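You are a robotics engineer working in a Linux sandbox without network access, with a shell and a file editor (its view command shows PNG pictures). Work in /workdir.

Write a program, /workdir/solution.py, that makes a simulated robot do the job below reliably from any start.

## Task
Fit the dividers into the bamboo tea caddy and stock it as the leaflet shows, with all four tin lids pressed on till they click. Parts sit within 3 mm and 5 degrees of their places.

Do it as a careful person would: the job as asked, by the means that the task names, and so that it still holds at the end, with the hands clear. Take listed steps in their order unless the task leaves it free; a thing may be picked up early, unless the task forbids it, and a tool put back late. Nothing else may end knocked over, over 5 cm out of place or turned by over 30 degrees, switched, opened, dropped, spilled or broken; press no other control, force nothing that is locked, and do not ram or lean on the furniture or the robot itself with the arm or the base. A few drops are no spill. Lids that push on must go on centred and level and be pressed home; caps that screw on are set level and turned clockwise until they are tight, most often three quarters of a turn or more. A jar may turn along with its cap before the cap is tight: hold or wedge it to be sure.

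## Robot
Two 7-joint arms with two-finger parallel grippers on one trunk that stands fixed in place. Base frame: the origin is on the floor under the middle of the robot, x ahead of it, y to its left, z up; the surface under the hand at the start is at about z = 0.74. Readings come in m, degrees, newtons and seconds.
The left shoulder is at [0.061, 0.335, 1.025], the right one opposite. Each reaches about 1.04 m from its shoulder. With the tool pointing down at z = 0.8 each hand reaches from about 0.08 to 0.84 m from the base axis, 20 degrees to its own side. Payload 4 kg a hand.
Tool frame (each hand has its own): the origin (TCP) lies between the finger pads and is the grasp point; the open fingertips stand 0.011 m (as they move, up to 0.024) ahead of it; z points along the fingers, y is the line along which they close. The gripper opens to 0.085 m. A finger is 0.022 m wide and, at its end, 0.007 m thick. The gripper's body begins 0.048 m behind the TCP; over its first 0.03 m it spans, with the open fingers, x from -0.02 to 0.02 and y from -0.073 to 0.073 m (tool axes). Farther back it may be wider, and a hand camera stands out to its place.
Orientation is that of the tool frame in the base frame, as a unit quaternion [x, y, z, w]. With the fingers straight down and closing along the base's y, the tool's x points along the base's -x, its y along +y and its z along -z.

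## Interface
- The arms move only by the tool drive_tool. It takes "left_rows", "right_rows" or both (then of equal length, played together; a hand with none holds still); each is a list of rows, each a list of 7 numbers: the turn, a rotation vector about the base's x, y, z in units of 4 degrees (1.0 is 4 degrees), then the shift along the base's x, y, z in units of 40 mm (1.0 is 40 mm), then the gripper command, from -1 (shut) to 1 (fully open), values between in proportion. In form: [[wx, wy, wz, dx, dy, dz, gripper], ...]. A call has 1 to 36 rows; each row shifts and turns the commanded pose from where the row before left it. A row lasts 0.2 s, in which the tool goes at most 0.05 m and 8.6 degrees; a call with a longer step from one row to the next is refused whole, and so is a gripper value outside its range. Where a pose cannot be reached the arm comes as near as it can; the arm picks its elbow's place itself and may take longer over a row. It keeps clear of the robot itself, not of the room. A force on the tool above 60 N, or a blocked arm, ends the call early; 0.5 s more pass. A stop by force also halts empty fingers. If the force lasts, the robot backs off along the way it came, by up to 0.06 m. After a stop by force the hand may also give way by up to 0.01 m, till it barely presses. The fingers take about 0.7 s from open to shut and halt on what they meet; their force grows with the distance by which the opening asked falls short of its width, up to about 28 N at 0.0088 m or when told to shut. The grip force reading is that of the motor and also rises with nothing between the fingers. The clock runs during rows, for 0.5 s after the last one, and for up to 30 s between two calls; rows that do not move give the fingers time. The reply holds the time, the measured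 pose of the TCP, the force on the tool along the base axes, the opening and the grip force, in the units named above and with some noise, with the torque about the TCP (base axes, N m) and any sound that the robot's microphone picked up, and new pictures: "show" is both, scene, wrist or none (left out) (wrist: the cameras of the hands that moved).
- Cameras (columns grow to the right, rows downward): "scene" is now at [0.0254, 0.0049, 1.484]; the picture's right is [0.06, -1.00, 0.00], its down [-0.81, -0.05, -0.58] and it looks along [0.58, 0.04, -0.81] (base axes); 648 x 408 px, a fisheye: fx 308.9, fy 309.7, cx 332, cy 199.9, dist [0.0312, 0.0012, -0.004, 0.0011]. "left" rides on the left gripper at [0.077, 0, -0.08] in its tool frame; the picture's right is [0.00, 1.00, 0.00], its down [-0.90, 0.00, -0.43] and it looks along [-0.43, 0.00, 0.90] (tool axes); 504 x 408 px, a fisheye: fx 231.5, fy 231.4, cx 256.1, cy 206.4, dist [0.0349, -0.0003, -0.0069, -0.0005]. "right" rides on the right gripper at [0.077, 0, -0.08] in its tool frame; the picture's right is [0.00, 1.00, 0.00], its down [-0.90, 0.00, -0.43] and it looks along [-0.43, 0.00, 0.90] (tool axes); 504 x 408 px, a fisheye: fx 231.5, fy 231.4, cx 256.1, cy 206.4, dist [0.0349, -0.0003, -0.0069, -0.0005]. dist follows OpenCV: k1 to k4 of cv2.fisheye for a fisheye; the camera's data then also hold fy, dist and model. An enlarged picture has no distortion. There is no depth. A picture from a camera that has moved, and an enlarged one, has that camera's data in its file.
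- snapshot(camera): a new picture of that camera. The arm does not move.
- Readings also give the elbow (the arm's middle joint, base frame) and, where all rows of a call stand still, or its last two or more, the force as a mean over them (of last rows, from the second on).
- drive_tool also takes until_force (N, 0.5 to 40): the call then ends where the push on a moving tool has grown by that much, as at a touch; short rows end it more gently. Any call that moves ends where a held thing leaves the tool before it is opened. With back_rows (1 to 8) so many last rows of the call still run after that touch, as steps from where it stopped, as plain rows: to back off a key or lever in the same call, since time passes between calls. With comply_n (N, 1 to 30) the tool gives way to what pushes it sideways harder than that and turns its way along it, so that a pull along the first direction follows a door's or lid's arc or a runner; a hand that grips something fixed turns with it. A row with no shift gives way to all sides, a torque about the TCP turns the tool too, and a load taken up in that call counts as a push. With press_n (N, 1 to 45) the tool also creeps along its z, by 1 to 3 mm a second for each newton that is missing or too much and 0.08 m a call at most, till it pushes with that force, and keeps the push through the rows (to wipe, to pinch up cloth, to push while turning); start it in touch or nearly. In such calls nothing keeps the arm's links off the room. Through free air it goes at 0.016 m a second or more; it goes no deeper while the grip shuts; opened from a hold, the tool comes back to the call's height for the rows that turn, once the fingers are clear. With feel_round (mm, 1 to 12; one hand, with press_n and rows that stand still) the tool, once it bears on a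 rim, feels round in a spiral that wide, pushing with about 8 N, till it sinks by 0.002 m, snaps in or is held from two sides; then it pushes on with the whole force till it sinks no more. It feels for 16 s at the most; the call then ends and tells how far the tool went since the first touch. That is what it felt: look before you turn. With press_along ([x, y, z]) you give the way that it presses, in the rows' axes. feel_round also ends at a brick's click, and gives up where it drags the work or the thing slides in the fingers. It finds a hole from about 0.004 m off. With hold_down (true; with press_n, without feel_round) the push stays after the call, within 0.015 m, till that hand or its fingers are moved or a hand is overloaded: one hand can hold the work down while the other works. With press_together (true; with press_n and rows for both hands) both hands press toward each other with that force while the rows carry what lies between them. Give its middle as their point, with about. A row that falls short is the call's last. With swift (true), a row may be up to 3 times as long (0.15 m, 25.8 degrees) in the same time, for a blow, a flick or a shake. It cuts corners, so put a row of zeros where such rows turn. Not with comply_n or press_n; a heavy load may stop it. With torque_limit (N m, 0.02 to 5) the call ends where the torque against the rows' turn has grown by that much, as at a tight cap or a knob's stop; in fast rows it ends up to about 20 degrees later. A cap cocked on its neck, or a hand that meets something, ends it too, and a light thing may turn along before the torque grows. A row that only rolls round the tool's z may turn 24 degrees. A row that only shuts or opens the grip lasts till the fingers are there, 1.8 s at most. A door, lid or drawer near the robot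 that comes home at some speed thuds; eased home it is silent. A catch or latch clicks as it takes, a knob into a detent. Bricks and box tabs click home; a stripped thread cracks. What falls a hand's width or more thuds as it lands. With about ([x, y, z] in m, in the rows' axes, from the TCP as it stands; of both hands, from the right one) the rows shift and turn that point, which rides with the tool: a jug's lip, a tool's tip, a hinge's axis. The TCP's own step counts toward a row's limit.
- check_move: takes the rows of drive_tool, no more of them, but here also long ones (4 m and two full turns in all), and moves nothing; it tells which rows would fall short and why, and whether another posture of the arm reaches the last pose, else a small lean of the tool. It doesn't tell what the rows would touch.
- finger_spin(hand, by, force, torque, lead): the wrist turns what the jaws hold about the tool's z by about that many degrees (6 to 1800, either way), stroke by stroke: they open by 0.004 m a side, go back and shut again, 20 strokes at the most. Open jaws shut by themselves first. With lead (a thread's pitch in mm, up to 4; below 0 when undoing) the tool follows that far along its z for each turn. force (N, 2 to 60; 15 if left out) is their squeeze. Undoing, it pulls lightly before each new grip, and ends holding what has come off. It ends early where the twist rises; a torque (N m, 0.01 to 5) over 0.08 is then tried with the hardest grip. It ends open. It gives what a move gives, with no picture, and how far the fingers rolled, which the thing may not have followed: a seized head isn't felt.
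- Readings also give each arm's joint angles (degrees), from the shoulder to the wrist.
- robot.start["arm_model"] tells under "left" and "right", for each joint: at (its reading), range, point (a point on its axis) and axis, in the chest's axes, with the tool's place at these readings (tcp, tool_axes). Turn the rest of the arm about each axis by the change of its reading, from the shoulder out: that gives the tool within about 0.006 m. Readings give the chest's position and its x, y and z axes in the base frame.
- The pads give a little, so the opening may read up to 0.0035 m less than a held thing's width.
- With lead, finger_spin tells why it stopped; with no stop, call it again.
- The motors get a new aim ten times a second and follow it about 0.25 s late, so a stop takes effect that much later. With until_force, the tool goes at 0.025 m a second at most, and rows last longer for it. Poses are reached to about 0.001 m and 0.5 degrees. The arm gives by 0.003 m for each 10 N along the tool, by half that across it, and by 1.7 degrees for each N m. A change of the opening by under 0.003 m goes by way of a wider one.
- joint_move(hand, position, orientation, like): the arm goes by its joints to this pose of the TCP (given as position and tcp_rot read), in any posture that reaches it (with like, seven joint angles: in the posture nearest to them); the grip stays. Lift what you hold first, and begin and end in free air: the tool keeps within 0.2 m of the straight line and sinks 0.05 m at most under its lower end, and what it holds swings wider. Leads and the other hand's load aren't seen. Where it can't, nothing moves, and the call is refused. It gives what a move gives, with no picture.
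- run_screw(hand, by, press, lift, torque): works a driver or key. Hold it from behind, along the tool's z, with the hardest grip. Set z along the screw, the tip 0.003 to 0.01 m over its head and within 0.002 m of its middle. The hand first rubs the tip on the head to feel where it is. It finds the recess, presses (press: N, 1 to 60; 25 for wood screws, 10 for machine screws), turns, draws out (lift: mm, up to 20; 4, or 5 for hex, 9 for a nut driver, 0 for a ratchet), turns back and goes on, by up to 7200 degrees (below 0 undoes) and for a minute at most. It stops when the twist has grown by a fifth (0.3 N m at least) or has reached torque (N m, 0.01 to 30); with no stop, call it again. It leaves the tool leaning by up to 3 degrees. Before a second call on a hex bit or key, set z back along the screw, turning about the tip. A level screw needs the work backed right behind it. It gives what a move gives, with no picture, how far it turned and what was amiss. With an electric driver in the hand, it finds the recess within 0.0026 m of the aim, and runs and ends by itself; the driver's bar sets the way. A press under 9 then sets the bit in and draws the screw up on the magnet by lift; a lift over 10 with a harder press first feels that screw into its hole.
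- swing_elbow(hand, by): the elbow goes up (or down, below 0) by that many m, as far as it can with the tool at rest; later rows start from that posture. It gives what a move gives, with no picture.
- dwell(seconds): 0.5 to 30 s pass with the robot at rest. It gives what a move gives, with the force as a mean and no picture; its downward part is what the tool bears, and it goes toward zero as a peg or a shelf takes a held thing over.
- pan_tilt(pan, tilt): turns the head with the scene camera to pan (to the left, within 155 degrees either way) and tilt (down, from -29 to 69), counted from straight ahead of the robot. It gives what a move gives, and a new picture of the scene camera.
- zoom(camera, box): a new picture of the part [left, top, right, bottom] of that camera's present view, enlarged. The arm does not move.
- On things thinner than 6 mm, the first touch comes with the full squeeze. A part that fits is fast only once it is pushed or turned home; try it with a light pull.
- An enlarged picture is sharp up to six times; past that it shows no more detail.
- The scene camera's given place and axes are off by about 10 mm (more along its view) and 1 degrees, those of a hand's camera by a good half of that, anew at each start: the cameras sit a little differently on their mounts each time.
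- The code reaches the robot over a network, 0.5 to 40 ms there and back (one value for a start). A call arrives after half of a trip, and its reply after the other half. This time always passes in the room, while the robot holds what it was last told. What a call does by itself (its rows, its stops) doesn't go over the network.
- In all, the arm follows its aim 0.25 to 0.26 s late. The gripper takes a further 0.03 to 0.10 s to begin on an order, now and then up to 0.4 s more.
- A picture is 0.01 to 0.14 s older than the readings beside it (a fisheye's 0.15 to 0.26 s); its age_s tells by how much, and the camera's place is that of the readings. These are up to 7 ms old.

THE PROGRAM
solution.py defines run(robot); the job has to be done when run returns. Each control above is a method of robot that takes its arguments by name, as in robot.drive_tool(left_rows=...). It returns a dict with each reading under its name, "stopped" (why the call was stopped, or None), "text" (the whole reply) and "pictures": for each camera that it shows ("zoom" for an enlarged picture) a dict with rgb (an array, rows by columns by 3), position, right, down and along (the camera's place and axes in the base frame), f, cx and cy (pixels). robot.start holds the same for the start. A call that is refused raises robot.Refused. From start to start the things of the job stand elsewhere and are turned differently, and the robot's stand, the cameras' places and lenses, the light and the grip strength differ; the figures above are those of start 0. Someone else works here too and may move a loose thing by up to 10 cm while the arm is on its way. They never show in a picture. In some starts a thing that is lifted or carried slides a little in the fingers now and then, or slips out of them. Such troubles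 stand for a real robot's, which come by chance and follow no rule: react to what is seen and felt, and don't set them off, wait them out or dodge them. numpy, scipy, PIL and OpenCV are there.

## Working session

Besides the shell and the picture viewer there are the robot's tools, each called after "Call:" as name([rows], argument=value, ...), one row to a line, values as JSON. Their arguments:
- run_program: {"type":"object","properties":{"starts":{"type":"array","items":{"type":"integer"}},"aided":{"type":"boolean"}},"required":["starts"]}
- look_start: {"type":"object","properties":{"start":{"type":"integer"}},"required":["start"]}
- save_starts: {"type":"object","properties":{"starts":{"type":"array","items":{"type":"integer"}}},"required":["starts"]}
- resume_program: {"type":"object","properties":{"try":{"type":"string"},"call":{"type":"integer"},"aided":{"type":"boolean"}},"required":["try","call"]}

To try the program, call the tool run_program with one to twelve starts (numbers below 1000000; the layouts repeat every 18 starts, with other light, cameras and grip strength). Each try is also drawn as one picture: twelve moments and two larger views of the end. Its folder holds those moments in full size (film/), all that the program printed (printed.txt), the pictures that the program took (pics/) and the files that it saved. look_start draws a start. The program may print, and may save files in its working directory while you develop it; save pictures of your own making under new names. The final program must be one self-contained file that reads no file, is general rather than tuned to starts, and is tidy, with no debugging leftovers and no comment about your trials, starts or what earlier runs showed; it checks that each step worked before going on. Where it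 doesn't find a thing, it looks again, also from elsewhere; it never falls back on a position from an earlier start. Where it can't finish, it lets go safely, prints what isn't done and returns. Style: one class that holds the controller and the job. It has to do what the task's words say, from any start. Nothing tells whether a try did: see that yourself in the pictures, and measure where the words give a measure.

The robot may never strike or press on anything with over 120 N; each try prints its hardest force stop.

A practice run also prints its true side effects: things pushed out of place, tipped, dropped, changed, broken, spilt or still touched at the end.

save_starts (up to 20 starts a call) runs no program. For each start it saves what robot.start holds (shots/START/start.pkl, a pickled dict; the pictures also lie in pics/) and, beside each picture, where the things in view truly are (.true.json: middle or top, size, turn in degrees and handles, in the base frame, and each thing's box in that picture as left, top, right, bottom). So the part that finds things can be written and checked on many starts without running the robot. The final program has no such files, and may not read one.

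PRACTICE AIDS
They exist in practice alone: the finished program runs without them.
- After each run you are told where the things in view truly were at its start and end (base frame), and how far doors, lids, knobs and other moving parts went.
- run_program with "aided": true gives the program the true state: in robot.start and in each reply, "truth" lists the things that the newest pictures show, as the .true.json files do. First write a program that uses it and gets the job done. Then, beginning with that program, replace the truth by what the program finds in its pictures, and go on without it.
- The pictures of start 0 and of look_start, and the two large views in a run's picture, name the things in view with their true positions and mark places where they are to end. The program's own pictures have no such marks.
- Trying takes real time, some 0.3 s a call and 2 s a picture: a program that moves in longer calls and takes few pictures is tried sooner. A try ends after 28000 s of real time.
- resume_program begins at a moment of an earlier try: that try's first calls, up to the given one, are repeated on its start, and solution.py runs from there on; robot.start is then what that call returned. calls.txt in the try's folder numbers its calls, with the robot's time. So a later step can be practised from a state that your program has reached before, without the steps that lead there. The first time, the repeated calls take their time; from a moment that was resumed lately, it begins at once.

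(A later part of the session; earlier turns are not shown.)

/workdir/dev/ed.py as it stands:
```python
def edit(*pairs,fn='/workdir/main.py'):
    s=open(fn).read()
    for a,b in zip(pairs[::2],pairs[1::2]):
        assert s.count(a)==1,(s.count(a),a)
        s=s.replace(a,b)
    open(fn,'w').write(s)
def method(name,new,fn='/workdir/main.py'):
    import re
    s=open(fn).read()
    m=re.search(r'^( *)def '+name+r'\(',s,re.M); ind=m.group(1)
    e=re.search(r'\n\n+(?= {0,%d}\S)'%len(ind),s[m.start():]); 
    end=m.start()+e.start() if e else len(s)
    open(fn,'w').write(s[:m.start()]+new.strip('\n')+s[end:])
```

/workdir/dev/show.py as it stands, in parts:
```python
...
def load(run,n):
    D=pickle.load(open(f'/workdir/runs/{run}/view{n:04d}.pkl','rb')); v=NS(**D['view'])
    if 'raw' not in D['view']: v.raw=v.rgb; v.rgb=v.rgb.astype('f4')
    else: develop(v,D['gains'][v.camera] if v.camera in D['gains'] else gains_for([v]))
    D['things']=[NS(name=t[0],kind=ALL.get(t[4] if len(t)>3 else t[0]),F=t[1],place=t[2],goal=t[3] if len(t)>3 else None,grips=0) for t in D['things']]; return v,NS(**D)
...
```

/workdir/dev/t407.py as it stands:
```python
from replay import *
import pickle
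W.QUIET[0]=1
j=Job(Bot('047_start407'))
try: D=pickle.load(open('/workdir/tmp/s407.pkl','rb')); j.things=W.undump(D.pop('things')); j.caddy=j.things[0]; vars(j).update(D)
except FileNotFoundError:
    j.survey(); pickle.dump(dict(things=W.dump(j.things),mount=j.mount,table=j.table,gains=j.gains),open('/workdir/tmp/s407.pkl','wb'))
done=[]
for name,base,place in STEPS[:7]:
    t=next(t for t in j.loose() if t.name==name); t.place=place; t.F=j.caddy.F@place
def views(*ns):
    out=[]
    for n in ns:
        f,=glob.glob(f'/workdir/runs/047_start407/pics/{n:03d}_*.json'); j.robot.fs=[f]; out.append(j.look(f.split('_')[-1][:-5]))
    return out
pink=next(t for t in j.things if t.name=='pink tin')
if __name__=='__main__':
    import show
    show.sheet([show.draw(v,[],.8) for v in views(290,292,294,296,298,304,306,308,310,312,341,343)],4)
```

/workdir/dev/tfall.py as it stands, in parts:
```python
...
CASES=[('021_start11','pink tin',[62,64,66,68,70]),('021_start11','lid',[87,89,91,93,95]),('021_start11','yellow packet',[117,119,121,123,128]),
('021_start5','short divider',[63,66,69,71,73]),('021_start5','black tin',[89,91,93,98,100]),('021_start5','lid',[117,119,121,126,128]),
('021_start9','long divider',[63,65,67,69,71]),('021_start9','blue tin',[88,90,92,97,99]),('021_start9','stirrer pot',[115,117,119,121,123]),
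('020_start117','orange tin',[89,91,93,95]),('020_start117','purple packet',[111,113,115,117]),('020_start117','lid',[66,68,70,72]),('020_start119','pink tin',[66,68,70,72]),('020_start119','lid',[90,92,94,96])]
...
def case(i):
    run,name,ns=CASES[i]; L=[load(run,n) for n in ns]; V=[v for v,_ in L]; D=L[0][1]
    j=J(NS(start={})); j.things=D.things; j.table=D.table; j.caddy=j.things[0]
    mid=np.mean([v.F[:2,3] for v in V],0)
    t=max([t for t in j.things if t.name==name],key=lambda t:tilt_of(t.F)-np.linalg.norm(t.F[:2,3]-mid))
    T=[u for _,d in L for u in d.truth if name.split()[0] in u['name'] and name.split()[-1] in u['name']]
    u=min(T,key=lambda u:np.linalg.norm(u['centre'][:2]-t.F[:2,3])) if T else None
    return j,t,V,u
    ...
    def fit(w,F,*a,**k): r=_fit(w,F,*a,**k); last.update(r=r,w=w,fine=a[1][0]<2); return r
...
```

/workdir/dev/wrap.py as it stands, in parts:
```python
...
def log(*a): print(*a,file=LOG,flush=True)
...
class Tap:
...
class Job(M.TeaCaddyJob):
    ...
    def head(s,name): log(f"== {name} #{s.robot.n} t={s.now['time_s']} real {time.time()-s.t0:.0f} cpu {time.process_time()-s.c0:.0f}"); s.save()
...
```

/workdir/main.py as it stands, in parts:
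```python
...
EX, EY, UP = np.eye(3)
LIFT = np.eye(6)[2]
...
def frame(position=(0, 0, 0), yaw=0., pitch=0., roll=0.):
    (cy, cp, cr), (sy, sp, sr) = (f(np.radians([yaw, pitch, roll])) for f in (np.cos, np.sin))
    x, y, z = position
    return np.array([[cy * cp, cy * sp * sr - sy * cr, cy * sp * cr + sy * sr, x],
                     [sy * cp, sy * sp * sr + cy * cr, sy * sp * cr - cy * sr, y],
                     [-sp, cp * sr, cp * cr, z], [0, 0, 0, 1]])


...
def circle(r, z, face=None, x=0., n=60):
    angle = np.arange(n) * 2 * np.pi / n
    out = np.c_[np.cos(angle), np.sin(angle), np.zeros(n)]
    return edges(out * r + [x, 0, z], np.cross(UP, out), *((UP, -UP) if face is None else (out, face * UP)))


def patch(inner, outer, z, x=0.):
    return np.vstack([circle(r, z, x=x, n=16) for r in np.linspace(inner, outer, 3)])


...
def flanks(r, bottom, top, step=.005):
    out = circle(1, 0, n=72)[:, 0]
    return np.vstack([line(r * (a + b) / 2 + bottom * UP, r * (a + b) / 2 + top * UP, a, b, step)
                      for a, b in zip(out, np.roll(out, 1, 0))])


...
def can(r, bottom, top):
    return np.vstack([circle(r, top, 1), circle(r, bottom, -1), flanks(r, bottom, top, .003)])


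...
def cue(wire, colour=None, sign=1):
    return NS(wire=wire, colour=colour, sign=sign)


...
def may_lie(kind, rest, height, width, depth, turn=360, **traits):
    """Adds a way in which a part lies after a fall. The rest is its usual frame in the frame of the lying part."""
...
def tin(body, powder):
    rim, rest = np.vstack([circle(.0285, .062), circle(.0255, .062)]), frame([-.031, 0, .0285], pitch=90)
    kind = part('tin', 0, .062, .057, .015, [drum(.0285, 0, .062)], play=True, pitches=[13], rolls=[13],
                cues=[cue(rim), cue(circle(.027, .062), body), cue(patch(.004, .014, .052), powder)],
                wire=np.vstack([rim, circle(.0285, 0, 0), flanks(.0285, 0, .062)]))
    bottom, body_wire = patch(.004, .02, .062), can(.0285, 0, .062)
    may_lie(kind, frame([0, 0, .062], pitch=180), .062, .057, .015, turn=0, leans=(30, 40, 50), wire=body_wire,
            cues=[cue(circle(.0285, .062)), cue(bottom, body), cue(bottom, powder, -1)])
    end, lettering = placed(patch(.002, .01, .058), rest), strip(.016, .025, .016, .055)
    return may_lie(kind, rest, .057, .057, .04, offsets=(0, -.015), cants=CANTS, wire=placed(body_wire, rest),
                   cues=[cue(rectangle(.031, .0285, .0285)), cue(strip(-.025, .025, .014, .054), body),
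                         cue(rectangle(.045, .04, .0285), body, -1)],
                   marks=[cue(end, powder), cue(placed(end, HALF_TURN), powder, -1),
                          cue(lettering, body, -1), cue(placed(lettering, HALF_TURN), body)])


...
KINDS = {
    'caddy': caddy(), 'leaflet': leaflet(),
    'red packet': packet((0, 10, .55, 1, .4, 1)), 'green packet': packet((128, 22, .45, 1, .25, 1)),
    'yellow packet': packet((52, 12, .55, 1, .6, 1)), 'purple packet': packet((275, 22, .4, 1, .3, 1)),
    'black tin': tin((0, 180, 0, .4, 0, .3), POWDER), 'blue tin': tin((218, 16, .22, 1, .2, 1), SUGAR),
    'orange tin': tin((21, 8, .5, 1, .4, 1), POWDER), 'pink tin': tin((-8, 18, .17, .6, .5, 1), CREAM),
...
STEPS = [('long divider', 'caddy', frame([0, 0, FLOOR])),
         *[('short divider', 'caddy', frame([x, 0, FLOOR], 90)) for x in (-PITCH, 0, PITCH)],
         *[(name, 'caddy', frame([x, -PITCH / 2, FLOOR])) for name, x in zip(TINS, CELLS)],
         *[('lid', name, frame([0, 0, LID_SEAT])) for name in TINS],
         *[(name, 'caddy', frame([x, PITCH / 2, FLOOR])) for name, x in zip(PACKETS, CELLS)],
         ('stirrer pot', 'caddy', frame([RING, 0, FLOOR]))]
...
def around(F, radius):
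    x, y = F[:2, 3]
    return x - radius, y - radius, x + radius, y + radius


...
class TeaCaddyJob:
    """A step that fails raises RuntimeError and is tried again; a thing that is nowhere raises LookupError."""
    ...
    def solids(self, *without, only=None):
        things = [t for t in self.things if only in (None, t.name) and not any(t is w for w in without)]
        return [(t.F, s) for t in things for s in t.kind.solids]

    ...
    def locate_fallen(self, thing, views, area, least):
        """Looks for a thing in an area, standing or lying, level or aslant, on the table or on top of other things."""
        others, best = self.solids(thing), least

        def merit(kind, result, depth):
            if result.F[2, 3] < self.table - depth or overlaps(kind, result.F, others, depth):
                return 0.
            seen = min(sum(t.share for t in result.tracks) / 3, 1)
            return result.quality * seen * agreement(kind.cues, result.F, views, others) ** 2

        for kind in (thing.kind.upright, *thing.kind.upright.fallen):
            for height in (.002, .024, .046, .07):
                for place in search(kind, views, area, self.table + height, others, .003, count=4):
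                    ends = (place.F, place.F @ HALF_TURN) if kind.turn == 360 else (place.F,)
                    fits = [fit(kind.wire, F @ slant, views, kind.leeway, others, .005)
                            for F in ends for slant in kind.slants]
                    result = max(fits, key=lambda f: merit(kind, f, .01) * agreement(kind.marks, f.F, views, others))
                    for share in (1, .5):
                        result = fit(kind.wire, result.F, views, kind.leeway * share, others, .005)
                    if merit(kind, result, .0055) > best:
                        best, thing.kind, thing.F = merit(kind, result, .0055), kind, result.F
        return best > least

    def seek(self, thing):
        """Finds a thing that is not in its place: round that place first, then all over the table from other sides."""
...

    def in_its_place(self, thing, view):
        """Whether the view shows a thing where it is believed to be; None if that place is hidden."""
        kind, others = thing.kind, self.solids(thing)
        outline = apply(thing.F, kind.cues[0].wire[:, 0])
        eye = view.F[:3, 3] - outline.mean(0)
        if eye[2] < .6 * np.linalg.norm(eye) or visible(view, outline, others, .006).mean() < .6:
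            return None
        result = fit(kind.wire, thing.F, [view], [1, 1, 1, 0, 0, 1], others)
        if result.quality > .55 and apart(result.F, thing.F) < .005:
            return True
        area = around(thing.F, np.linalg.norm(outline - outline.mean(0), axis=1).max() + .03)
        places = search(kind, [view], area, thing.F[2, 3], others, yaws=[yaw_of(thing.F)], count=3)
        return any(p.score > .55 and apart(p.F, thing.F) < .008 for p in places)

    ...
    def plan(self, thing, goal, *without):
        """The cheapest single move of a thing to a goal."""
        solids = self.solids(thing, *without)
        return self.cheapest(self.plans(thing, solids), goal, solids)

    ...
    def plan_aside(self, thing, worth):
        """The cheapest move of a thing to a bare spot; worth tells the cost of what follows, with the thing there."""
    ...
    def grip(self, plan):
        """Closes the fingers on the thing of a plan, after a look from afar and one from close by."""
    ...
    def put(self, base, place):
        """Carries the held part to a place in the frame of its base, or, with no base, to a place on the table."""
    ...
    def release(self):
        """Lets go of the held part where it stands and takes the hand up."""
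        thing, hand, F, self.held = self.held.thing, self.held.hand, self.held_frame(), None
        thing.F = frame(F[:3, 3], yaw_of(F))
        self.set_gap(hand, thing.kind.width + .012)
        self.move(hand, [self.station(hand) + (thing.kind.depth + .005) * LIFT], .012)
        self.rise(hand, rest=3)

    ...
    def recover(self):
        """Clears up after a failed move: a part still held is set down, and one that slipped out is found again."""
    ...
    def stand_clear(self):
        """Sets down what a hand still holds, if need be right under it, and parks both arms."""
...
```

View /workdir/tmp/a.png

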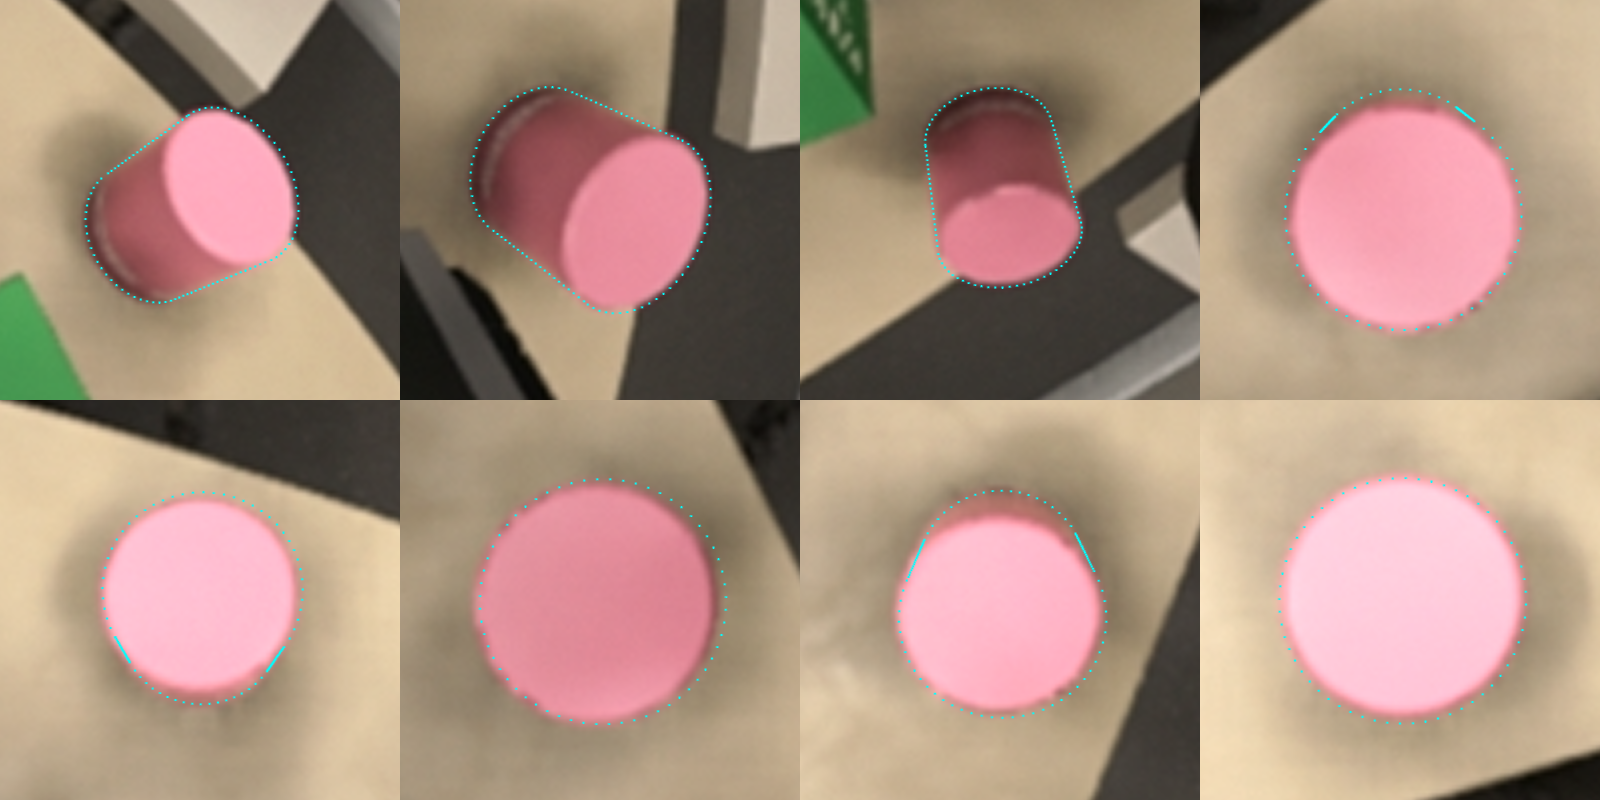

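```bash
cd /workdir/dev; cat tfall.py; ls ../tmp/*.txt | head -30; grep -l "tin/0" ../runs/*/dev.txt | head -20; grep -h "FOUND.*tin/0" ../runs/*/dev.txt | cut -c1-170
```

```text
from show import *
import main as M, time, re, glob
from tplan import J
CASES=[('021_start11','pink tin',[62,64,66,68,70]),('021_start11','lid',[87,89,91,93,95]),('021_start11','yellow packet',[117,119,121,123,128]),
('021_start5','short divider',[63,66,69,71,73]),('021_start5','black tin',[89,91,93,98,100]),('021_start5','lid',[117,119,121,126,128]),
('021_start9','long divider',[63,65,67,69,71]),('021_start9','blue tin',[88,90,92,97,99]),('021_start9','stirrer pot',[115,117,119,121,123]),
('020_start117','orange tin',[89,91,93,95]),('020_start117','purple packet',[111,113,115,117]),('020_start117','lid',[66,68,70,72]),('020_start119','pink tin',[66,68,70,72]),('020_start119','lid',[90,92,94,96])]
exec(open('/workdir/dev/cases.py').read())
def case(i):
    run,name,ns=CASES[i]; L=[load(run,n) for n in ns]; V=[v for v,_ in L]; D=L[0][1]
    j=J(NS(start={})); j.things=D.things; j.table=D.table; j.caddy=j.things[0]
    mid=np.mean([v.F[:2,3] for v in V],0)
    t=max([t for t in j.things if t.name==name],key=lambda t:tilt_of(t.F)-np.linalg.norm(t.F[:2,3]-mid))
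    T=[u for _,d in L for u in d.truth if name.split()[0] in u['name'] and name.split()[-1] in u['name']]
    u=min(T,key=lambda u:np.linalg.norm(u['centre'][:2]-t.F[:2,3])) if T else None
    return j,t,V,u
def kn(k): return next(n for n,x in ALL.items() if x is k)
def fs(F):
    e=Rotation.from_matrix(F[:3,:3]).as_euler('ZYX',degrees=True); return f"[{F[0,3]*1e3:.0f} {F[1,3]*1e3:.0f} {F[2,3]*1e3:.0f} | {e[0]:.0f} {e[1]:.0f} {e[2]:.0f}]"
if __name__=='__main__':
    ims=[]; _fit=M.fit; _ag=M.agreement; rec=[]; last={}
    def fit(w,F,*a,**k): r=_fit(w,F,*a,**k); last.update(r=r,w=w,fine=a[1][0]<2); return r
    def ag(c,F,*a):
        x=_ag(c,F,*a); r=last['r']; n=next(n for n,k in ALL.items() if k.wire is last['w']); sh=sum(t.share for t in r.tracks)
        if c is ALL[n].cues and F is r.F and last['fine']: rec.append((r.quality*x*x*min(sh/3,1),r.quality,x,round(sh,1),n,F))
        return x
    M.fit=fit; M.agreement=ag
    for i in map(int,sys.argv[1].split(',')) if len(sys.argv)>1 else range(len(CASES)):
        j,t,V,u=case(i); rec.clear(); t0=time.time(); F0=t.F
        ok=j.locate_fallen(t,V,around(t.F,.35) if len(V)<8 else j.TABLE_AREA,.12)
        mid=apply(t.F@getattr(t.kind,'rest',np.eye(4)),[0,0,t.kind.upright.height/2])
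        print(i,CASES[i][:2],ok,kn(t.kind),fs(t.F),'err',u and (((mid-u['centre'])*1e3).round(0),u['yaw'],u['tilt']),f'{time.time()-t0:.0f}s {len(rec)}')
        shown=[]; k=t.kind
        if 0: print('      flip',[(round(_fit(k.wire,G,V,[1]*6,j.solids(t)).quality,2),round(_ag(k.marks,G,V,j.solids(t)),2)) for G in (t.F,t.F@HALF_TURN)])
        for m,q,a,n,k,F in sorted(rec,key=lambda r:-r[0]):
            if all(k!=k2 or np.linalg.norm((F-G)[:3,3])>.012 for k2,G in shown) and len(shown)<2: shown.append((k,F)); print(f'      {m:.2f} q{q:.2f} a{a:.2f} n{n} {k} {fs(F)}')
        c=t.F[:3,3] if ok or u is None else np.array(u['centre'])
        for v in V[2:3]:
            im=draw(v,[(t.kind.wire,t.F,(0,255,255))] if ok else [],2); p=np.clip((project(v,c)*2).astype(int),150,[858,666]); ims.append(im[p[1]-150:p[1]+150,p[0]-150:p[0]+150])
    sheet(ims,6)
../tmp/c1.txt
../tmp/c2.txt
../tmp/dev.txt
../tmp/f1.txt
../tmp/f2.txt
../tmp/o1.txt
../tmp/o2.txt
../tmp/p_new.txt
../tmp/p_old.txt
../runs/022_start11/dev.txt
../runs/022_start16/dev.txt
../runs/025_start225/dev.txt
../runs/027_start225/dev.txt
  FOUND True pink tin/0 [752.4 -559.5 737.6 | -128.7 0.3 0.0] TRUE-err [-0.7 -0.6 -2.9] yaw -0.7 tilt 90 [72, 74, 76, 78, 80] cpu 11
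  FOUND True orange tin/0 [535.8 -382.8 740.4 | -110.8 -3.2 -0.0] TRUE-err [-0.6 -2.3 -3.1] yaw 2.2 tilt 90 [240, 242, 244, 246, 248] cpu 11
  FOUND True blue tin/0 [546.4 -143.0 738.4 | -3.1 -1.4 0.0] TRUE-err [ 1.7  4.1 -4.1] yaw -18.1 tilt 180 [238, 241, 243, 245, 250, 253, 255, 257] cpu 26
  FOUND False blue tin/0 [546.4 -143.0 738.4 | -3.1 -1.4 0.0] TRUE-err [ 1.7  4.1 -4.1] yaw -18.1 tilt 180 [259, 261, 263, 265, 267] cpu 13
  FOUND False blue tin/0 [546.4 -143.0 738.4 | -3.1 -1.4 0.0] TRUE-err [ 1.7  4.1 -4.1] yaw -18.1 tilt 180 [272, 274, 276, 280, 285, 287, 289, 295] cpu 24
  FOUND True blue tin/0 [544.6 -148.2 737.0 | 0.0 -1.0 -0.2] TRUE-err [ 0.  -1.1 -3. ] yaw 0.0 tilt 180 [6, 8, 10, 15, 17] cpu 16
```

```bash
cd /workdir/dev; cat cases.py; python - <<'EOF'
from tfall import *
for i,c in enumerate(CASES):
    j,t,V,u=case(i); print(i,c[:2],len(V),u and u['tilt'],end=' | ')
EOF
```

```text
CASES+=[('025_start225','blue tin',[224,226,228,233,235]),('025_start217','stirrer pot',[680,685,687,689,691]),('025_start217','stirrer pot',[721,723,725,727,729]),('025_start231','black tin',[226,228,230,232,234]),
('025_start223','long divider',[66,68,70,72,74]),('025_start226','long divider',[68,70,72,74,76]),('025_start229','short divider',[119,121,123,125,127]),('025_start217','short divider',[161,163,165,167,169]),('025_start231','yellow packet',[147,149,151,153,155]),
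('025_start225','long divider',[67,69,71,73,75]),('025_start226','pink tin',[382,384,386,388,390]),('024_start210','black tin',[190,192,194,196,198])]
CASES+=[('031_start300','long divider',[67,69,71,73,75]),('031_start303','purple packet',[667,669,671,673,675]),('031_start304','red packet',[541,543,545,547,549]),('031_start305','blue tin',[267,269,271,273,275])]
CASES+=[('039_start329','yellow packet',[583,585,587,589,591]),('039_start329','yellow packet',[614,616,618,620,622]),('039_start330','stirrer pot',[588,593,595,597,599]),('039_start330','stirrer pot',[665,667,669,671,673]),('039_start332','short divider',[146,148,150,152,154]),('039_start332','short divider',[218,220,222,224,226])]
CASES+=[('039_start332','short divider',[879,881,883,885,887]),('039_start332','short divider',[889,891,893,895,897])]
CASES+=[('042_start330','stirrer pot',n) for n in ([3,8,10,12,14],[17,19,21,23,25],[31,34,36,38,43,46,48,50],[55,57,59,63,68,70,72,76])]
CASES+=[('039_start329','black tin',[200,202,204,209,211])]
0 ('021_start11', 'pink tin') 5 90 | 1 ('021_start11', 'lid') 5 0 | 2 ('021_start11', 'yellow packet') 5 93 | 3 ('021_start5', 'short divider') 5 90 | 4 ('021_start5', 'black tin') 5 89 | 5 ('021_start5', 'lid') 5 0 | 6 ('021_start9', 'long divider') 5 72 | 7 ('021_start9', 'blue tin') 5 90 | 8 ('021_start9', 'stirrer pot') 5 90 | 9 ('020_start117', 'orange tin') 4 90 | 10 ('020_start117', 'purple packet') 4 86 | 11 ('020_start117', 'lid') 4 0 | 12 ('020_start119', 'pink tin') 4 0 | 13 ('020_start119', 'lid') 4 0 | 14 ('025_start225', 'blue tin') 5 180 | 15 ('025_start217', 'stirrer pot') 5 90 | 16 ('025_start217', 'stirrer pot') 5 90 | 17 ('025_start231', 'black tin') 5 0 | 18 ('025_start223', 'long divider') 5 90 | 19 ('025_start226', 'long divider') 5 90 | 20 ('025_start229',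 'short divider') 5 0 | 21 ('025_start217', 'short divider') 5 108 | 22 ('025_start231', 'yellow packet') 5 95 | 23 ('025_start225', 'long divider') 5 0 | 24 ('025_start226', 'pink tin') 5 0 | 25 ('024_start210', 'black tin') 5 0 | 26 ('031_start300', 'long divider') 5 104 | 27 ('031_start303', 'purple packet') 5 90 | 28 ('031_start304', 'red packet') 5 90 | 29 ('031_start305', 'blue tin') 5 0 | 30 ('039_start329', 'yellow packet') 5 90 | 31 ('039_start329', 'yellow packet') 5 90 | 32 ('039_start330', 'stirrer pot') 5 90 | 33 ('039_start330', 'stirrer pot') 5 90 | 34 ('039_start332', 'short divider') 5 0 | 35 ('039_start332', 'short divider') 5 0 | 36 ('039_start332', 'short divider') 5 0 | 37 ('039_start332', 'short divider') 5 37 | 38 ('042_start330', 'stirrer pot') 5 90 | 39 ('042_start330', 'stirrer pot') 5 90 | 40 ('042_start330', 'stirrer pot') 8 90 | 41 ('042_start330', 'stirrer pot') 8 90 | 42 ('039_start329', 'black tin') 5 13 | 
```

```bash
cd /workdir/dev; cat > t407d.py <<'EOF'
from t407 import *
import show
sets=[('pink a',views(290,292,294,296,298),[.486,-.54],j.table,j.solids(pink)),('pink b',views(304,306,308,310,312),[.486,-.54],j.table,j.solids(pink))]
for run,ns in (('025_start225',[224,226,228,233,235]),('025_start225',[259,261,263,265,267]),('027_start225',[6,8,10,15,17])):
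    L=[show.load(run,n) for n in ns]; D=L[0][1]
    sets.append(('blue',[v for v,_ in L],[.5446,-.147],D.table,[(t.F,s) for t in D.things if t.name!='blue tin' for s in t.kind.solids]))
for nm,w in (('A',can(.0285,0,.062)),('B',can(.0277,0,.062)),('B2',np.vstack([circle(.0275,.062),circle(.0285,0,-1),flanks(.0285,0,.06,.003)])),('C',np.vstack([circle(.027,.062),can(.0285,0,.06)])),('D',np.vstack([circle(.027,.062),can(.028,0,.06)]))):
    print(nm)
    for n,V,xy,z,others in sets:
        F=frame([xy[0]+.002,xy[1]+.002,z+.002])
        for sh in (1,1,.5): r=W._fit(w,F,V,np.array([3,3,8,8,8,0])*sh,others,.005); F=r.F
        print('   ',n,round(z*1e3,1),W.fs(F),round(r.quality,2))
EOF
timeout 500 python t407d.py | sed 's/np.float64//g'
```

```text
A
    pink a 739.7 [485.7 -541.7 737.2 | -0.0 0.3 -0.8] 0.63
    pink b 739.7 [486.5 -540.9 731.8 | -0.0 0.1 -1.5] 0.49
    blue 738.8 [544.2 -148.0 737.0 | 0.0 -0.7 -0.1] 0.68
    blue 738.8 [543.3 -146.9 737.3 | 0.0 0.3 0.2] 0.76
    blue 738.8 [544.6 -148.2 737.0 | 0.0 -1.1 -0.2] 0.66
B
    pink a 739.7 [487.1 -539.0 739.5 | -0.0 -0.6 1.2] 0.69
    pink b 739.7 [487.7 -538.4 736.0 | -0.0 -1.0 0.8] 0.63
    blue 738.8 [543.3 -147.0 740.8 | -0.0 -0.5 0.7] 0.67
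    blue 738.8 [544.8 -146.3 742.0 | -0.0 -1.0 1.0] 0.67
    blue 738.8 [543.5 -147.2 740.7 | -0.0 -0.7 0.6] 0.63
B2
    pink a 739.7 [486.3 -540.8 739.6 | -0.0 0.7 -1.7] 0.65
    pink b 739.7 [486.8 -540.7 736.8 | -0.0 -0.1 -1.5] 0.58
    blue 738.8 [543.5 -148.1 738.0 | -0.0 1.0 -0.4] 0.63
    blue 738.8 [543.5 -146.8 743.4 | 0.0 0.2 0.7] 0.69
    blue 738.8 [543.6 -148.4 738.0 | -0.0 0.9 -0.6] 0.6
C
    pink a 739.7 [486.6 -540.2 741.2 | -0.0 1.1 -2.4] 0.66
    pink b 739.7 [486.7 -540.8 736.4 | -0.0 -0.0 -1.5] 0.5
    blue 738.8 [543.6 -147.9 739.2 | -0.0 0.4 0.0] 0.63
    blue 738.8 [544.1 -147.2 740.9 | 0.0 -0.7 -0.4] 0.59
    blue 738.8 [543.8 -148.3 739.1 | -0.0 0.2 -0.4] 0.59
D
    pink a 739.7 [487.4 -538.9 742.5 | -0.0 0.8 -2.2] 0.66
    pink b 739.7 [487.0 -539.7 737.6 | -0.0 -0.3 -0.4] 0.6
    blue 738.8 [542.9 -147.5 740.7 | -0.0 0.8 0.2] 0.65
    blue 738.8 [543.8 -146.1 743.5 | 0.0 -0.1 1.2] 0.63
    blue 738.8 [543.0 -148.0 740.8 | -0.0 0.7 -0.4] 0.62
```

```bash
cd /workdir/dev; python - <<'EOF'
from ed import *
edit('''    bottom, body_wire = patch(.004, .02, .062), can(.0285, 0, .062)
    may_lie(kind, frame([0, 0, .062], pitch=180), .062, .057, .015, turn=0, leans=(30, 40, 50), wire=body_wire,
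            cues=[cue(circle(.0285, .062)), cue(bottom, body), cue(bottom, powder, -1)])
''','''    bottom, body_wire = patch(.004, .02, .062), can(.0285, 0, .062)
    may_lie(kind, frame([0, 0, .062], pitch=180), .062, .057, .015, turn=0, leans=(30, 40, 50),
            wire=can(.0277, 0, .062),        # the bottom's edge is rounded
            cues=[cue(circle(.0277, .062)), cue(bottom, body), cue(bottom, powder, -1)])
''',
'''                        result = fit(kind.wire, result.F, views, kind.leeway * share, others, .005)
''','''                        result = fit(kind.wire, result.F, views, kind.leeway * share, others, .005)
                    sunk = self.table - result.F[2, 3]
                    if sunk > .003:
                        level = kind.leeway * (1 - LIFT) / 2
                        result = fit(kind.wire, frame(sunk * UP) @ result.F, views, level, others, .005)
''')
EOF
cat > t407e.py <<'EOF'
from t407 import *
for ns in ((290,292,294,296,298),(304,306,308,310,312),(318,321,323,325,331,334,336,338)):
    pink.F=frame([.55,-.4,.8]); pink.kind=KINDS['pink tin']
    j.locate_fallen(pink,views(*ns),around(pink.F,.35) if len(ns)<8 else j.TABLE_AREA,.3)
EOF
(timeout 570 python t407e.py > ../tmp/e.txt 2>&1; python tfall.py $(seq -s, 0 19) > ../tmp/f1.txt 2>&1) &
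python tfall.py $(seq -s, 20 42) > ../tmp/f2.txt 2>&1; wait; cat ../tmp/e.txt ../tmp/f1.txt ../tmp/f2.txt
```

```text
Still running in the background as job /tmp/bash_jobs.1000/98f510380a91 (pid 5356).
```

```bash
cat /tmp/bash_jobs.1000/98f510380a91/stdout | cut -c1-150; cat /workdir/dev/stress.py
```

```text
  FALLEN True pink tin/0 [487.1 -539.0 739.6 | -0.0 -0.6 1.0] /workdir/runs/047_start407/pics/298_right.json
  FALLEN True pink tin/0 [487.8 -537.9 739.7 | -0.0 -1.0 1.1] /workdir/runs/047_start407/pics/312_right.json
  FALLEN True pink tin/0 [488.3 -539.4 739.8 | 0.0 -2.3 0.0] /workdir/runs/047_start407/pics/338_right.json
0 ('021_start11', 'pink tin') True pink tin/1 [649 -551 739 | -135 -1 -0] err (array([-1.,  0., -2.]), 135.0, 90) 31s 24
      0.62 q0.67 a0.96 n5.0 pink tin/1 [649 -551 739 | -135 -1 -0]
      0.35 q0.37 a0.96 n5.0 pink tin/0 [649 -544 738 | -0 -2 12]
1 ('021_start11', 'lid') True lid/0 [380 -11 740 | 168 -0 0] err (array([ 19., 226.,  -3.]), -90.0, 0) 16s 25
      0.73 q0.74 a1.00 n4.3 lid/0 [380 -11 740 | 168 -0 0]
      0.29 q0.62 a0.98 n1.5 lid [346 -300 754 | -0 4 -7]
2 ('021_start11', 'yellow packet') True yellow packet/0 [316 300 749 | -44 3 -0] err (array([-1., -0., -1.]), -134.0, 93) 45s 35
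      0.70 q0.73 a0.98 n4.7 yellow packet/0 [316 300 749 | -44 3 -0]
      0.04 q0.39 a0.33 n2.7 yellow packet/0 [450 131 751 | 89 -6 8]
3 ('021_start5', 'short divider') True short divider/0 [571 150 738 | 136 -1 3] err (array([ 0., -1., -1.]), 47.0, 90) 62s 36
      0.72 q0.80 a0.95 n5.0 short divider/0 [571 150 738 | 136 -1 3]
      0.31 q0.44 a0.84 n5.0 short divider/0 [554 167 739 | 136 -2 0]
4 ('021_start5', 'black tin') True black tin/1 [441 -155 736 | 43 -1 -0] err (array([ 0., -1., -3.]), 134.0, 89) 30s 38
      0.43 q0.63 a0.83 n5.0 black tin/1 [441 -155 736 | 43 -1 -0]
      0.24 q0.36 a0.82 n5.0 black tin/0 [426 -171 740 | -0 2 -8]
5 ('021_start5', 'lid') True lid/0 [664 -58 771 | 175 -3 0] err (array([ 217., -194.,   32.]), 136.0, 0) 12s 23
      0.40 q0.52 a1.00 n2.3 lid/0 [664 -58 771 | 175 -3 0]
      0.17 q0.37 a0.98 n1.5 lid/0 [646 -58 800 | -160 5 -1]
6 ('021_start9', 'long divider') True long divider/0 [714 462 746 | 169 0 19] err (array([ 0., -0., -1.]), -11.0, 72) 90s 32
      0.63 q0.79 a0.89 n5.0 long divider/0 [714 462 746 | 169 0 19]
      0.36 q0.58 a0.79 n4.8 long divider/0 [647 475 745 | 169 2 18]
7 ('021_start9', 'blue tin') True blue tin/1 [460 -140 737 | -150 -0 -0] err (array([-1.,  1., -3.]), -59.0, 90) 29s 27
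      0.61 q0.69 a0.94 n5.0 blue tin/1 [460 -140 737 | -150 -0 -0]
      0.33 q0.36 a0.95 n5.0 blue tin/0 [485 -127 748 | -2 -26 12]
8 ('021_start9', 'stirrer pot') True stirrer pot/0 [720 272 738 | 144 -3 0] err (array([-1., -0., -1.]), 54.0, 90) 33s 22
      0.49 q0.49 a1.00 n5.0 stirrer pot/0 [720 272 738 | 144 -3 0]
      0.19 q0.25 a0.94 n2.6 stirrer pot [656 118 744 | -1 5 -8]
9 ('020_start117', 'orange tin') True orange tin/1 [391 578 739 | 116 2 0] err (array([-1.,  1., -1.]), 27.0, 90) 25s 43
      0.44 q0.56 a0.89 n3.0 orange tin/1 [391 578 739 | 116 2 0]
      0.28 q0.33 a0.94 n2.9 orange tin/0 [389 564 746 | -1 3 -16]
10 ('020_start117', 'purple packet') True purple packet/0 [503 -235 749 | 87 -4 0] err (array([-1.,  1., -0.]), -90.0, 86) 31s 26
      0.74 q0.74 a1.00 n3.3 purple packet/0 [503 -235 749 | 87 -4 0]
      0.04 q0.45 a0.50 n1.0 purple packet [304 -57 752 | 0 23 -32]
11 ('020_start117', 'lid') True lid [570 560 740 | 0 2 2] err (array([213., 797.,  -3.]), -90.0, 0) 11s 28
      0.58 q0.62 a0.97 n3.2 lid [570 560 740 | 0 2 2]
      0.32 q0.49 a1.00 n2.0 lid/0 [434 239 746 | 89 -17 0]
12 ('020_start119', 'pink tin') True pink tin [359 -486 741 | -0 1 -0] err (array([1., 2., 1.]), -142.0, 0) 25s 24
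      0.48 q0.56 a0.99 n2.6 pink tin [359 -486 741 | -0 1 -0]
      0.12 q0.75 a1.00 n0.5 pink tin/1 [244 -416 818 | 88 -2 -0]
13 ('020_start119', 'lid') True lid [664 261 740 | 0 1 3] err (array([306., 498.,  -4.]), -90.0, 0) 10s 22
      0.71 q0.71 a1.00 n3.0 lid [664 261 740 | 0 1 3]
      0.05 q0.20 a1.00 n0.8 lid/0 [432 195 767 | -110 7 0]
14 ('025_start225', 'blue tin') True blue tin/0 [543 -147 741 | -0 -0 1] err (array([-1., -0.,  1.]), -75.0, 180) 23s 23
      0.66 q0.67 a1.00 n5.0 blue tin/0 [543 -147 741 | -0 -0 1]
      0.26 q0.29 a0.96 n5.0 blue tin/1 [549 -153 745 | -87 0 -0]
15 ('025_start217', 'stirrer pot') True stirrer pot/0 [858 309 739 | -9 0 -0] err (array([ 1., -0., -1.]), -99.0, 90) 28s 13
      0.55 q0.55 a1.00 n5.0 stirrer pot/0 [858 309 739 | -9 0 -0]
      0.13 q0.24 a1.00 n1.6 stirrer pot/0 [1083 191 782 | 91 -3 -0]
16 ('025_start217', 'stirrer pot') True stirrer pot/0 [858 309 738 | -9 1 0] err (array([ 1., -1., -2.]), -99.0, 90) 31s 14
      0.51 q0.51 a1.00 n5.0 stirrer pot/0 [858 309 738 | -9 1 0]
      0.08 q0.48 a0.50 n2.0 stirrer pot [753 620 744 | -1 -0 -32]
17 ('025_start231', 'black tin') True black tin [741 -357 741 | -0 -0 -1] err (array([-0., -0., -3.]), 34.0, 0) 30s 31
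      0.37 q0.38 a0.99 n5.0 black tin [741 -357 741 | -0 -0 -1]
      0.32 q0.40 a0.90 n5.0 black tin/1 [757 -359 745 | -0 -15 0]
18 ('025_start223', 'long divider') True long divider/0 [580 490 756 | 2 -0 -7] err (array([-2.,  1.,  1.]), 1.0, 90) 68s 26
      0.70 q0.79 a0.94 n4.1 long divider/0 [580 490 756 | 2 -0 -7]
      0.39 q0.60 a0.80 n3.8 long divider/0 [511 488 756 | 1 -2 -6]
19 ('025_start226', 'long divider') True long divider/0 [615 532 789 | -172 -0 -6] err (array([ 0., -0.,  0.]), 7.0, 90) 73s 33
      0.54 q0.64 a0.92 n4.3 long divider/0 [615 532 789 | -172 -0 -6]
      0.32 q0.53 a0.78 n4.5 long divider/0 [547 523 790 | -173 -1 -5]
20 ('025_start229', 'short divider') True short divider [596 407 742 | 173 -0 -0] err (array([ 44., -18.,  -2.]), -90.0, 0) 55s 31
      0.70 q0.75 a0.97 n4.8 short divider [596 407 742 | 173 -0 -0]
      0.24 q0.34 a0.84 n3.6 short divider/0 [576 209 795 | -6 5 18]
21 ('025_start217', 'short divider') True short divider/0 [597 315 751 | -174 1 -25] err (array([ 0., -2., -2.]), 91.0, 108) 63s 29
      0.66 q0.72 a0.95 n4.8 short divider/0 [597 315 751 | -174 1 -25]
      0.23 q0.36 a0.80 n5.0 short divider/0 [571 312 753 | -174 1 -26]
22 ('025_start231', 'yellow packet') True yellow packet/0 [770 273 749 | -43 7 6] err (array([-0., -1.,  0.]), -134.0, 95) 47s 24
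      0.74 q0.74 a1.00 n4.7 yellow packet/0 [770 273 749 | -43 7 6]
      0.05 q0.42 a0.50 n1.4 yellow packet [626 138 783 | -4 11 25]
23 ('025_start225', 'long divider') True long divider [468 439 742 | 179 0 -0] err (array([-0.,  1., -2.]), 0.0, 0) 91s 33
      0.66 q0.78 a0.92 n5.0 long divider [468 439 742 | 179 0 -0]
      0.24 q0.61 a0.79 n1.9 long divider/0 [536 128 780 | 169 3 102]
24 ('025_start226', 'pink tin') True pink tin [549 -394 739 | -0 2 -1] err (array([ 0., -0., -1.]), 65.0, 0) 35s 27
      0.60 q0.67 a0.94 n5.0 pink tin [549 -394 739 | -0 2 -1]
      0.10 q0.53 a1.00 n0.5 pink tin/1 [617 -79 816 | 2 -1 -0]
25 ('024_start210', 'black tin') True black tin [546 -397 743 | 0 -1 -1] err (array([ 2.,  1., -1.]), -92.0, 0) 33s 34
      0.40 q0.46 a0.94 n5.0 black tin [546 -397 743 | 0 -1 -1]
      0.19 q0.28 a0.83 n5.0 black tin/1 [556 -401 747 | -18 -8 1]
26 ('031_start300', 'long divider') True long divider/0 [589 493 744 | -178 0 -14] err (array([ 0., -0., -2.]), 3.0, 104) 85s 32
      0.57 q0.65 a0.94 n4.9 long divider/0 [589 493 744 | -178 0 -14]
      0.32 q0.49 a0.81 n4.8 long divider/0 [658 496 744 | -178 -1 -17]
27 ('031_start303', 'purple packet') True purple packet/0 [800 -23 741 | -91 -0 -1] err (array([-0.,  1.,  0.]), -62.0, 90) 32s 10
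      0.79 q0.79 a1.00 n5.0 purple packet/0 [800 -23 741 | -91 -0 -1]
      0.17 q0.41 a0.64 n4.9 purple packet/0 [799 -54 741 | 89 1 1]
28 ('031_start304', 'red packet') True red packet/0 [815 -524 741 | -97 -0 -0] err (array([ 0.,  1., -0.]), 173.0, 90) 29s 16
      0.72 q0.72 a1.00 n4.9 red packet/0 [815 -524 741 | -97 -0 -0]
      0.24 q0.39 a0.78 n5.0 red packet/0 [826 -509 740 | 83 1 -10]
29 ('031_start305', 'blue tin') True blue tin [1049 -278 739 | -0 -1 0] err (array([ 1.,  0., -1.]), -160.0, 0) 25s 12
      0.45 q0.53 a0.92 n4.0 blue tin [1049 -278 739 | -0 -1 0]
      0.10 q0.56 a1.00 n0.5 blue tin/1 [781 -3 821 | -168 -5 -1]
30 ('039_start329', 'yellow packet') True yellow packet/0 [585 372 752 | 93 0 19] err (array([ 1., -0., -1.]), -177.0, 90) 37s 22
      0.81 q0.81 a1.00 n5.0 yellow packet/0 [585 372 752 | 93 0 19]
      0.16 q0.37 a0.65 n5.0 yellow packet/0 [598 400 745 | -88 -2 -1]
31 ('039_start329', 'yellow packet') True yellow packet/0 [588 345 752 | 93 0 17] err (array([ 0., -0., -1.]), -177.0, 90) 36s 24
      0.78 q0.78 a1.00 n5.0 yellow packet/0 [588 345 752 | 93 0 17]
      0.25 q0.44 a0.76 n5.0 yellow packet/0 [601 322 751 | -88 -5 -3]
32 ('039_start330', 'stirrer pot') True stirrer pot/0 [594 164 747 | 5 11 -1] err (array([-7., 11.,  3.]), -83.0, 90) 31s 23
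      0.27 q0.42 a0.80 n3.5 stirrer pot/0 [594 164 747 | 5 11 -1]
      0.15 q0.28 a0.74 n3.1 stirrer pot/0 [580 161 748 | 21 2 1]
33 ('039_start330', 'stirrer pot') True stirrer pot/0 [606 153 737 | 7 -3 0] err (array([ 0., -0., -2.]), -83.0, 90) 29s 19
      0.48 q0.52 a0.96 n4.4 stirrer pot/0 [606 153 737 | 7 -3 0]
      0.09 q0.15 a0.96 n1.9 stirrer pot/0 [338 197 771 | 100 25 0]
34 ('039_start332', 'short divider') True short divider [541 222 780 | -173 37 1] err (array([-89.,  16.,  27.]), -86.0, 0) 44s 27
      0.32 q0.69 a0.67 n4.6 short divider [541 222 780 | -173 37 1]
      0.25 q0.32 a0.89 n3.0 short divider [528 245 739 | 24 -7 3]
35 ('039_start332', 'short divider') True short divider/0 [920 -522 736 | 180 0 -8] err (array([ 298., -658.,  -32.]), -86.0, 0) 34s 24
      0.19 q0.42 a0.66 n4.9 short divider/0 [920 -522 736 | 180 0 -8]
      0.18 q0.43 a0.65 n4.8 short divider/0 [940 -522 736 | -0 -0 7]
36 ('039_start332', 'short divider') True short divider [542 223 780 | 6 -37 -1] err (array([-93.,  86.,  28.]), -86.0, 0) 47s 28
      0.68 q0.71 a0.97 n3.6 short divider [542 223 780 | 6 -37 -1]
      0.23 q0.44 a0.75 n2.7 short divider/0 [533 233 790 | 21 -20 83]
37 ('039_start332', 'short divider') True short divider [542 222 780 | 7 -37 -1] err (array([ 0.,  0., -0.]), -84.0, 37) 37s 31
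      0.31 q0.66 a0.68 n4.7 short divider [542 222 780 | 7 -37 -1]
      0.22 q0.42 a0.73 n4.0 short divider [619 191 786 | 87 17 -20]
38 ('042_start330', 'stirrer pot') True stirrer pot/0 [595 164 746 | 5 10 -1] err (array([-7., 11.,  2.]), -83.0, 90) 30s 23
      0.28 q0.43 a0.80 n3.5 stirrer pot/0 [595 164 746 | 5 10 -1]
      0.10 q0.56 a0.99 n0.5 stirrer pot [726 35 787 | 0 -5 1]
39 ('042_start330', 'stirrer pot') True stirrer pot/0 [606 153 740 | 7 -1 -0] err (array([ 0., -0.,  0.]), -83.0, 90) 21s 17
      0.47 q0.50 a0.97 n4.4 stirrer pot/0 [606 153 740 | 7 -1 -0]
      0.05 q0.14 a1.00 n1.1 stirrer pot [369 253 807 | 0 -1 5]
40 ('042_start330', 'stirrer pot') True stirrer pot/0 [599 153 738 | 7 17 0] err (array([-1.,  1., -8.]), -83.0, 90) 38s 17
      0.35 q0.40 a0.94 n3.3 stirrer pot/0 [599 153 738 | 7 17 0]
      0.11 q0.46 a0.74 n1.3 stirrer pot [416 216 792 | -0 -1 1]
41 ('042_start330', 'stirrer pot') True stirrer pot/0 [607 153 738 | 8 -4 -0] err (array([ 1.,  1., -1.]), -83.0, 90) 43s 19
      0.49 q0.54 a0.95 n5.3 stirrer pot/0 [607 153 738 | 8 -4 -0]
      0.09 q0.29 a1.00 n0.9 stirrer pot [235 -447 781 | -0 -10 1]
42 ('039_start329', 'black tin') True black tin [395 -173 742 | 0 -0 -12] err (array([ 1.,  0., -4.]), -15.0, 13) 21s 39
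      0.40 q0.42 a0.97 n5.0 black tin [395 -173 742 | 0 -0 -12]
      0.19 q0.44 a0.97 n1.4 black tin/1 [695 -135 809 | -90 4 -0]
"""development only: the whole job, letting go of some parts in mid-air to practise the recovery"""
from wrap import *
import os
class Stress(Job):
    def stock(s,parts,base,place):
        s.step+=1; s.due=s.step in s.drops
        try: super().stock(parts,base,place)
        except LookupError:
            log(traceback.format_exc()); print('FAILED',parts[0].name); lost=s.lost; s.stand_clear()
            if lost is None or lost.kind.family in('divider','tin'): raise
            s.things=[t for t in s.things if t is not lost]; s.lost=None
    def put(s,base,place):
        if not s.due: return super().put(base,place)
        s.due=False; h=s.held.hand; t=s.held.thing; r=s.rng
        s.move(h,[s.station(h)+.015*M.LIFT],.008)
        way=M.column(h,s.station(h),s.station(h)[2]+r.uniform(.07,.125)); s.move(h,way[1:],.02)
        for _ in range(20):
            lean=r.choice([-1,1])*r.uniform(35,65) if t.name=='lid' else r.choice([-1,1])*r.uniform(12,35) if 'tin' in t.name else r.uniform(-22,22)
            st=way[-1]+[0,0,0,0,lean,r.uniform(-8,8)]
            if M.strain(h,st)<np.inf and M.crowding(M.apply(M.hand_frame(st),M.hand_skin(.06)),s.solids(t))<1: s.move(h,[st],.02); break
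        t.F=s.held_frame(); s.held=None; s.lost=t; s.set_gap(h,t.kind.width+.008); s.head('dropped '+t.name)
        raise RuntimeError('DEV drop of '+t.name)
def go(robot,sets,state=None):
    j=Stress(Tap(robot)); j.t0=time.time(); j.c0=time.process_time(); j.limit=None; j.state=state
    n=int(os.getcwd().split('start')[-1]); j.rng=np.random.default_rng(n); j.drops=sets[n]; j.step=-1
    try:
        if state: j.load(state); j.step+=j.done(); M.STEPS[:]=M.STEPS[j.done():]
        j.run()
    except Exception: log(traceback.format_exc()); print(traceback.format_exc())
    log(f"END t={j.now['time_s']} real {time.time()-j.t0:.0f} cpu {time.process_time()-j.c0:.0f}")
```

```bash
cd /workdir; cat > dev/flip.py <<'EOF'
"""development only: stands each tin on its head, then lets the program find and stock it"""
from wrap import *
class Flip(Job):
    def survey(s):
        super().survey(); M.STEPS[:]=M.STEPS[4:8]; return True
    def stock(s,parts,base,place):
        t=parts[0]; s.head('flip '+t.name); s.tried,s.daring=[],0
        try:
            t.kind=t.kind.fallen[0]; plan=s.plan_aside(t,lambda:s.rng.uniform(0,4)); 
            if plan.cost==np.inf: t.kind=t.kind.upright; raise RuntimeError('DEV no flip')
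            s.in_its_place=lambda th,v:True if th is t else M.TeaCaddyJob.in_its_place(s,th,v)
            s.grip(plan); s.put(None,plan.aside@M.frame(yaw=plan.put.turn)); s.release()
            s.lost=t; t.F=M.frame([*s.rng.uniform(-.07,.07,2),.1])@t.F
        except RuntimeError as e: log('  !! flip failed',e); s.lost=None if s.held else t
        vars(s).pop('in_its_place',None)
        try: s.recover(); super().stock(parts,base,place)
        except LookupError:
            log(traceback.format_exc()); print('FAILED',t.name); s.stand_clear(); s.lost=None
    def review(s): return True
def go(robot):
    j=Flip(Tap(robot)); j.t0=time.time(); j.c0=time.process_time(); j.limit=None; j.state=None; j.rng=np.random.default_rng(1)
    try: j.run()
    except Exception: log(traceback.format_exc()); print(traceback.format_exc())
    log(f"END t={j.now['time_s']} real {time.time()-j.t0:.0f} cpu {time.process_time()-j.c0:.0f}")
EOF
cp main.py tmp/main_048.py
cat > solution.py <<'EOF'
import sys; sys.path.insert(0,'/workdir/dev'); import flip
def run(robot): flip.go(robot)
EOF
```

```text
(no output)
```

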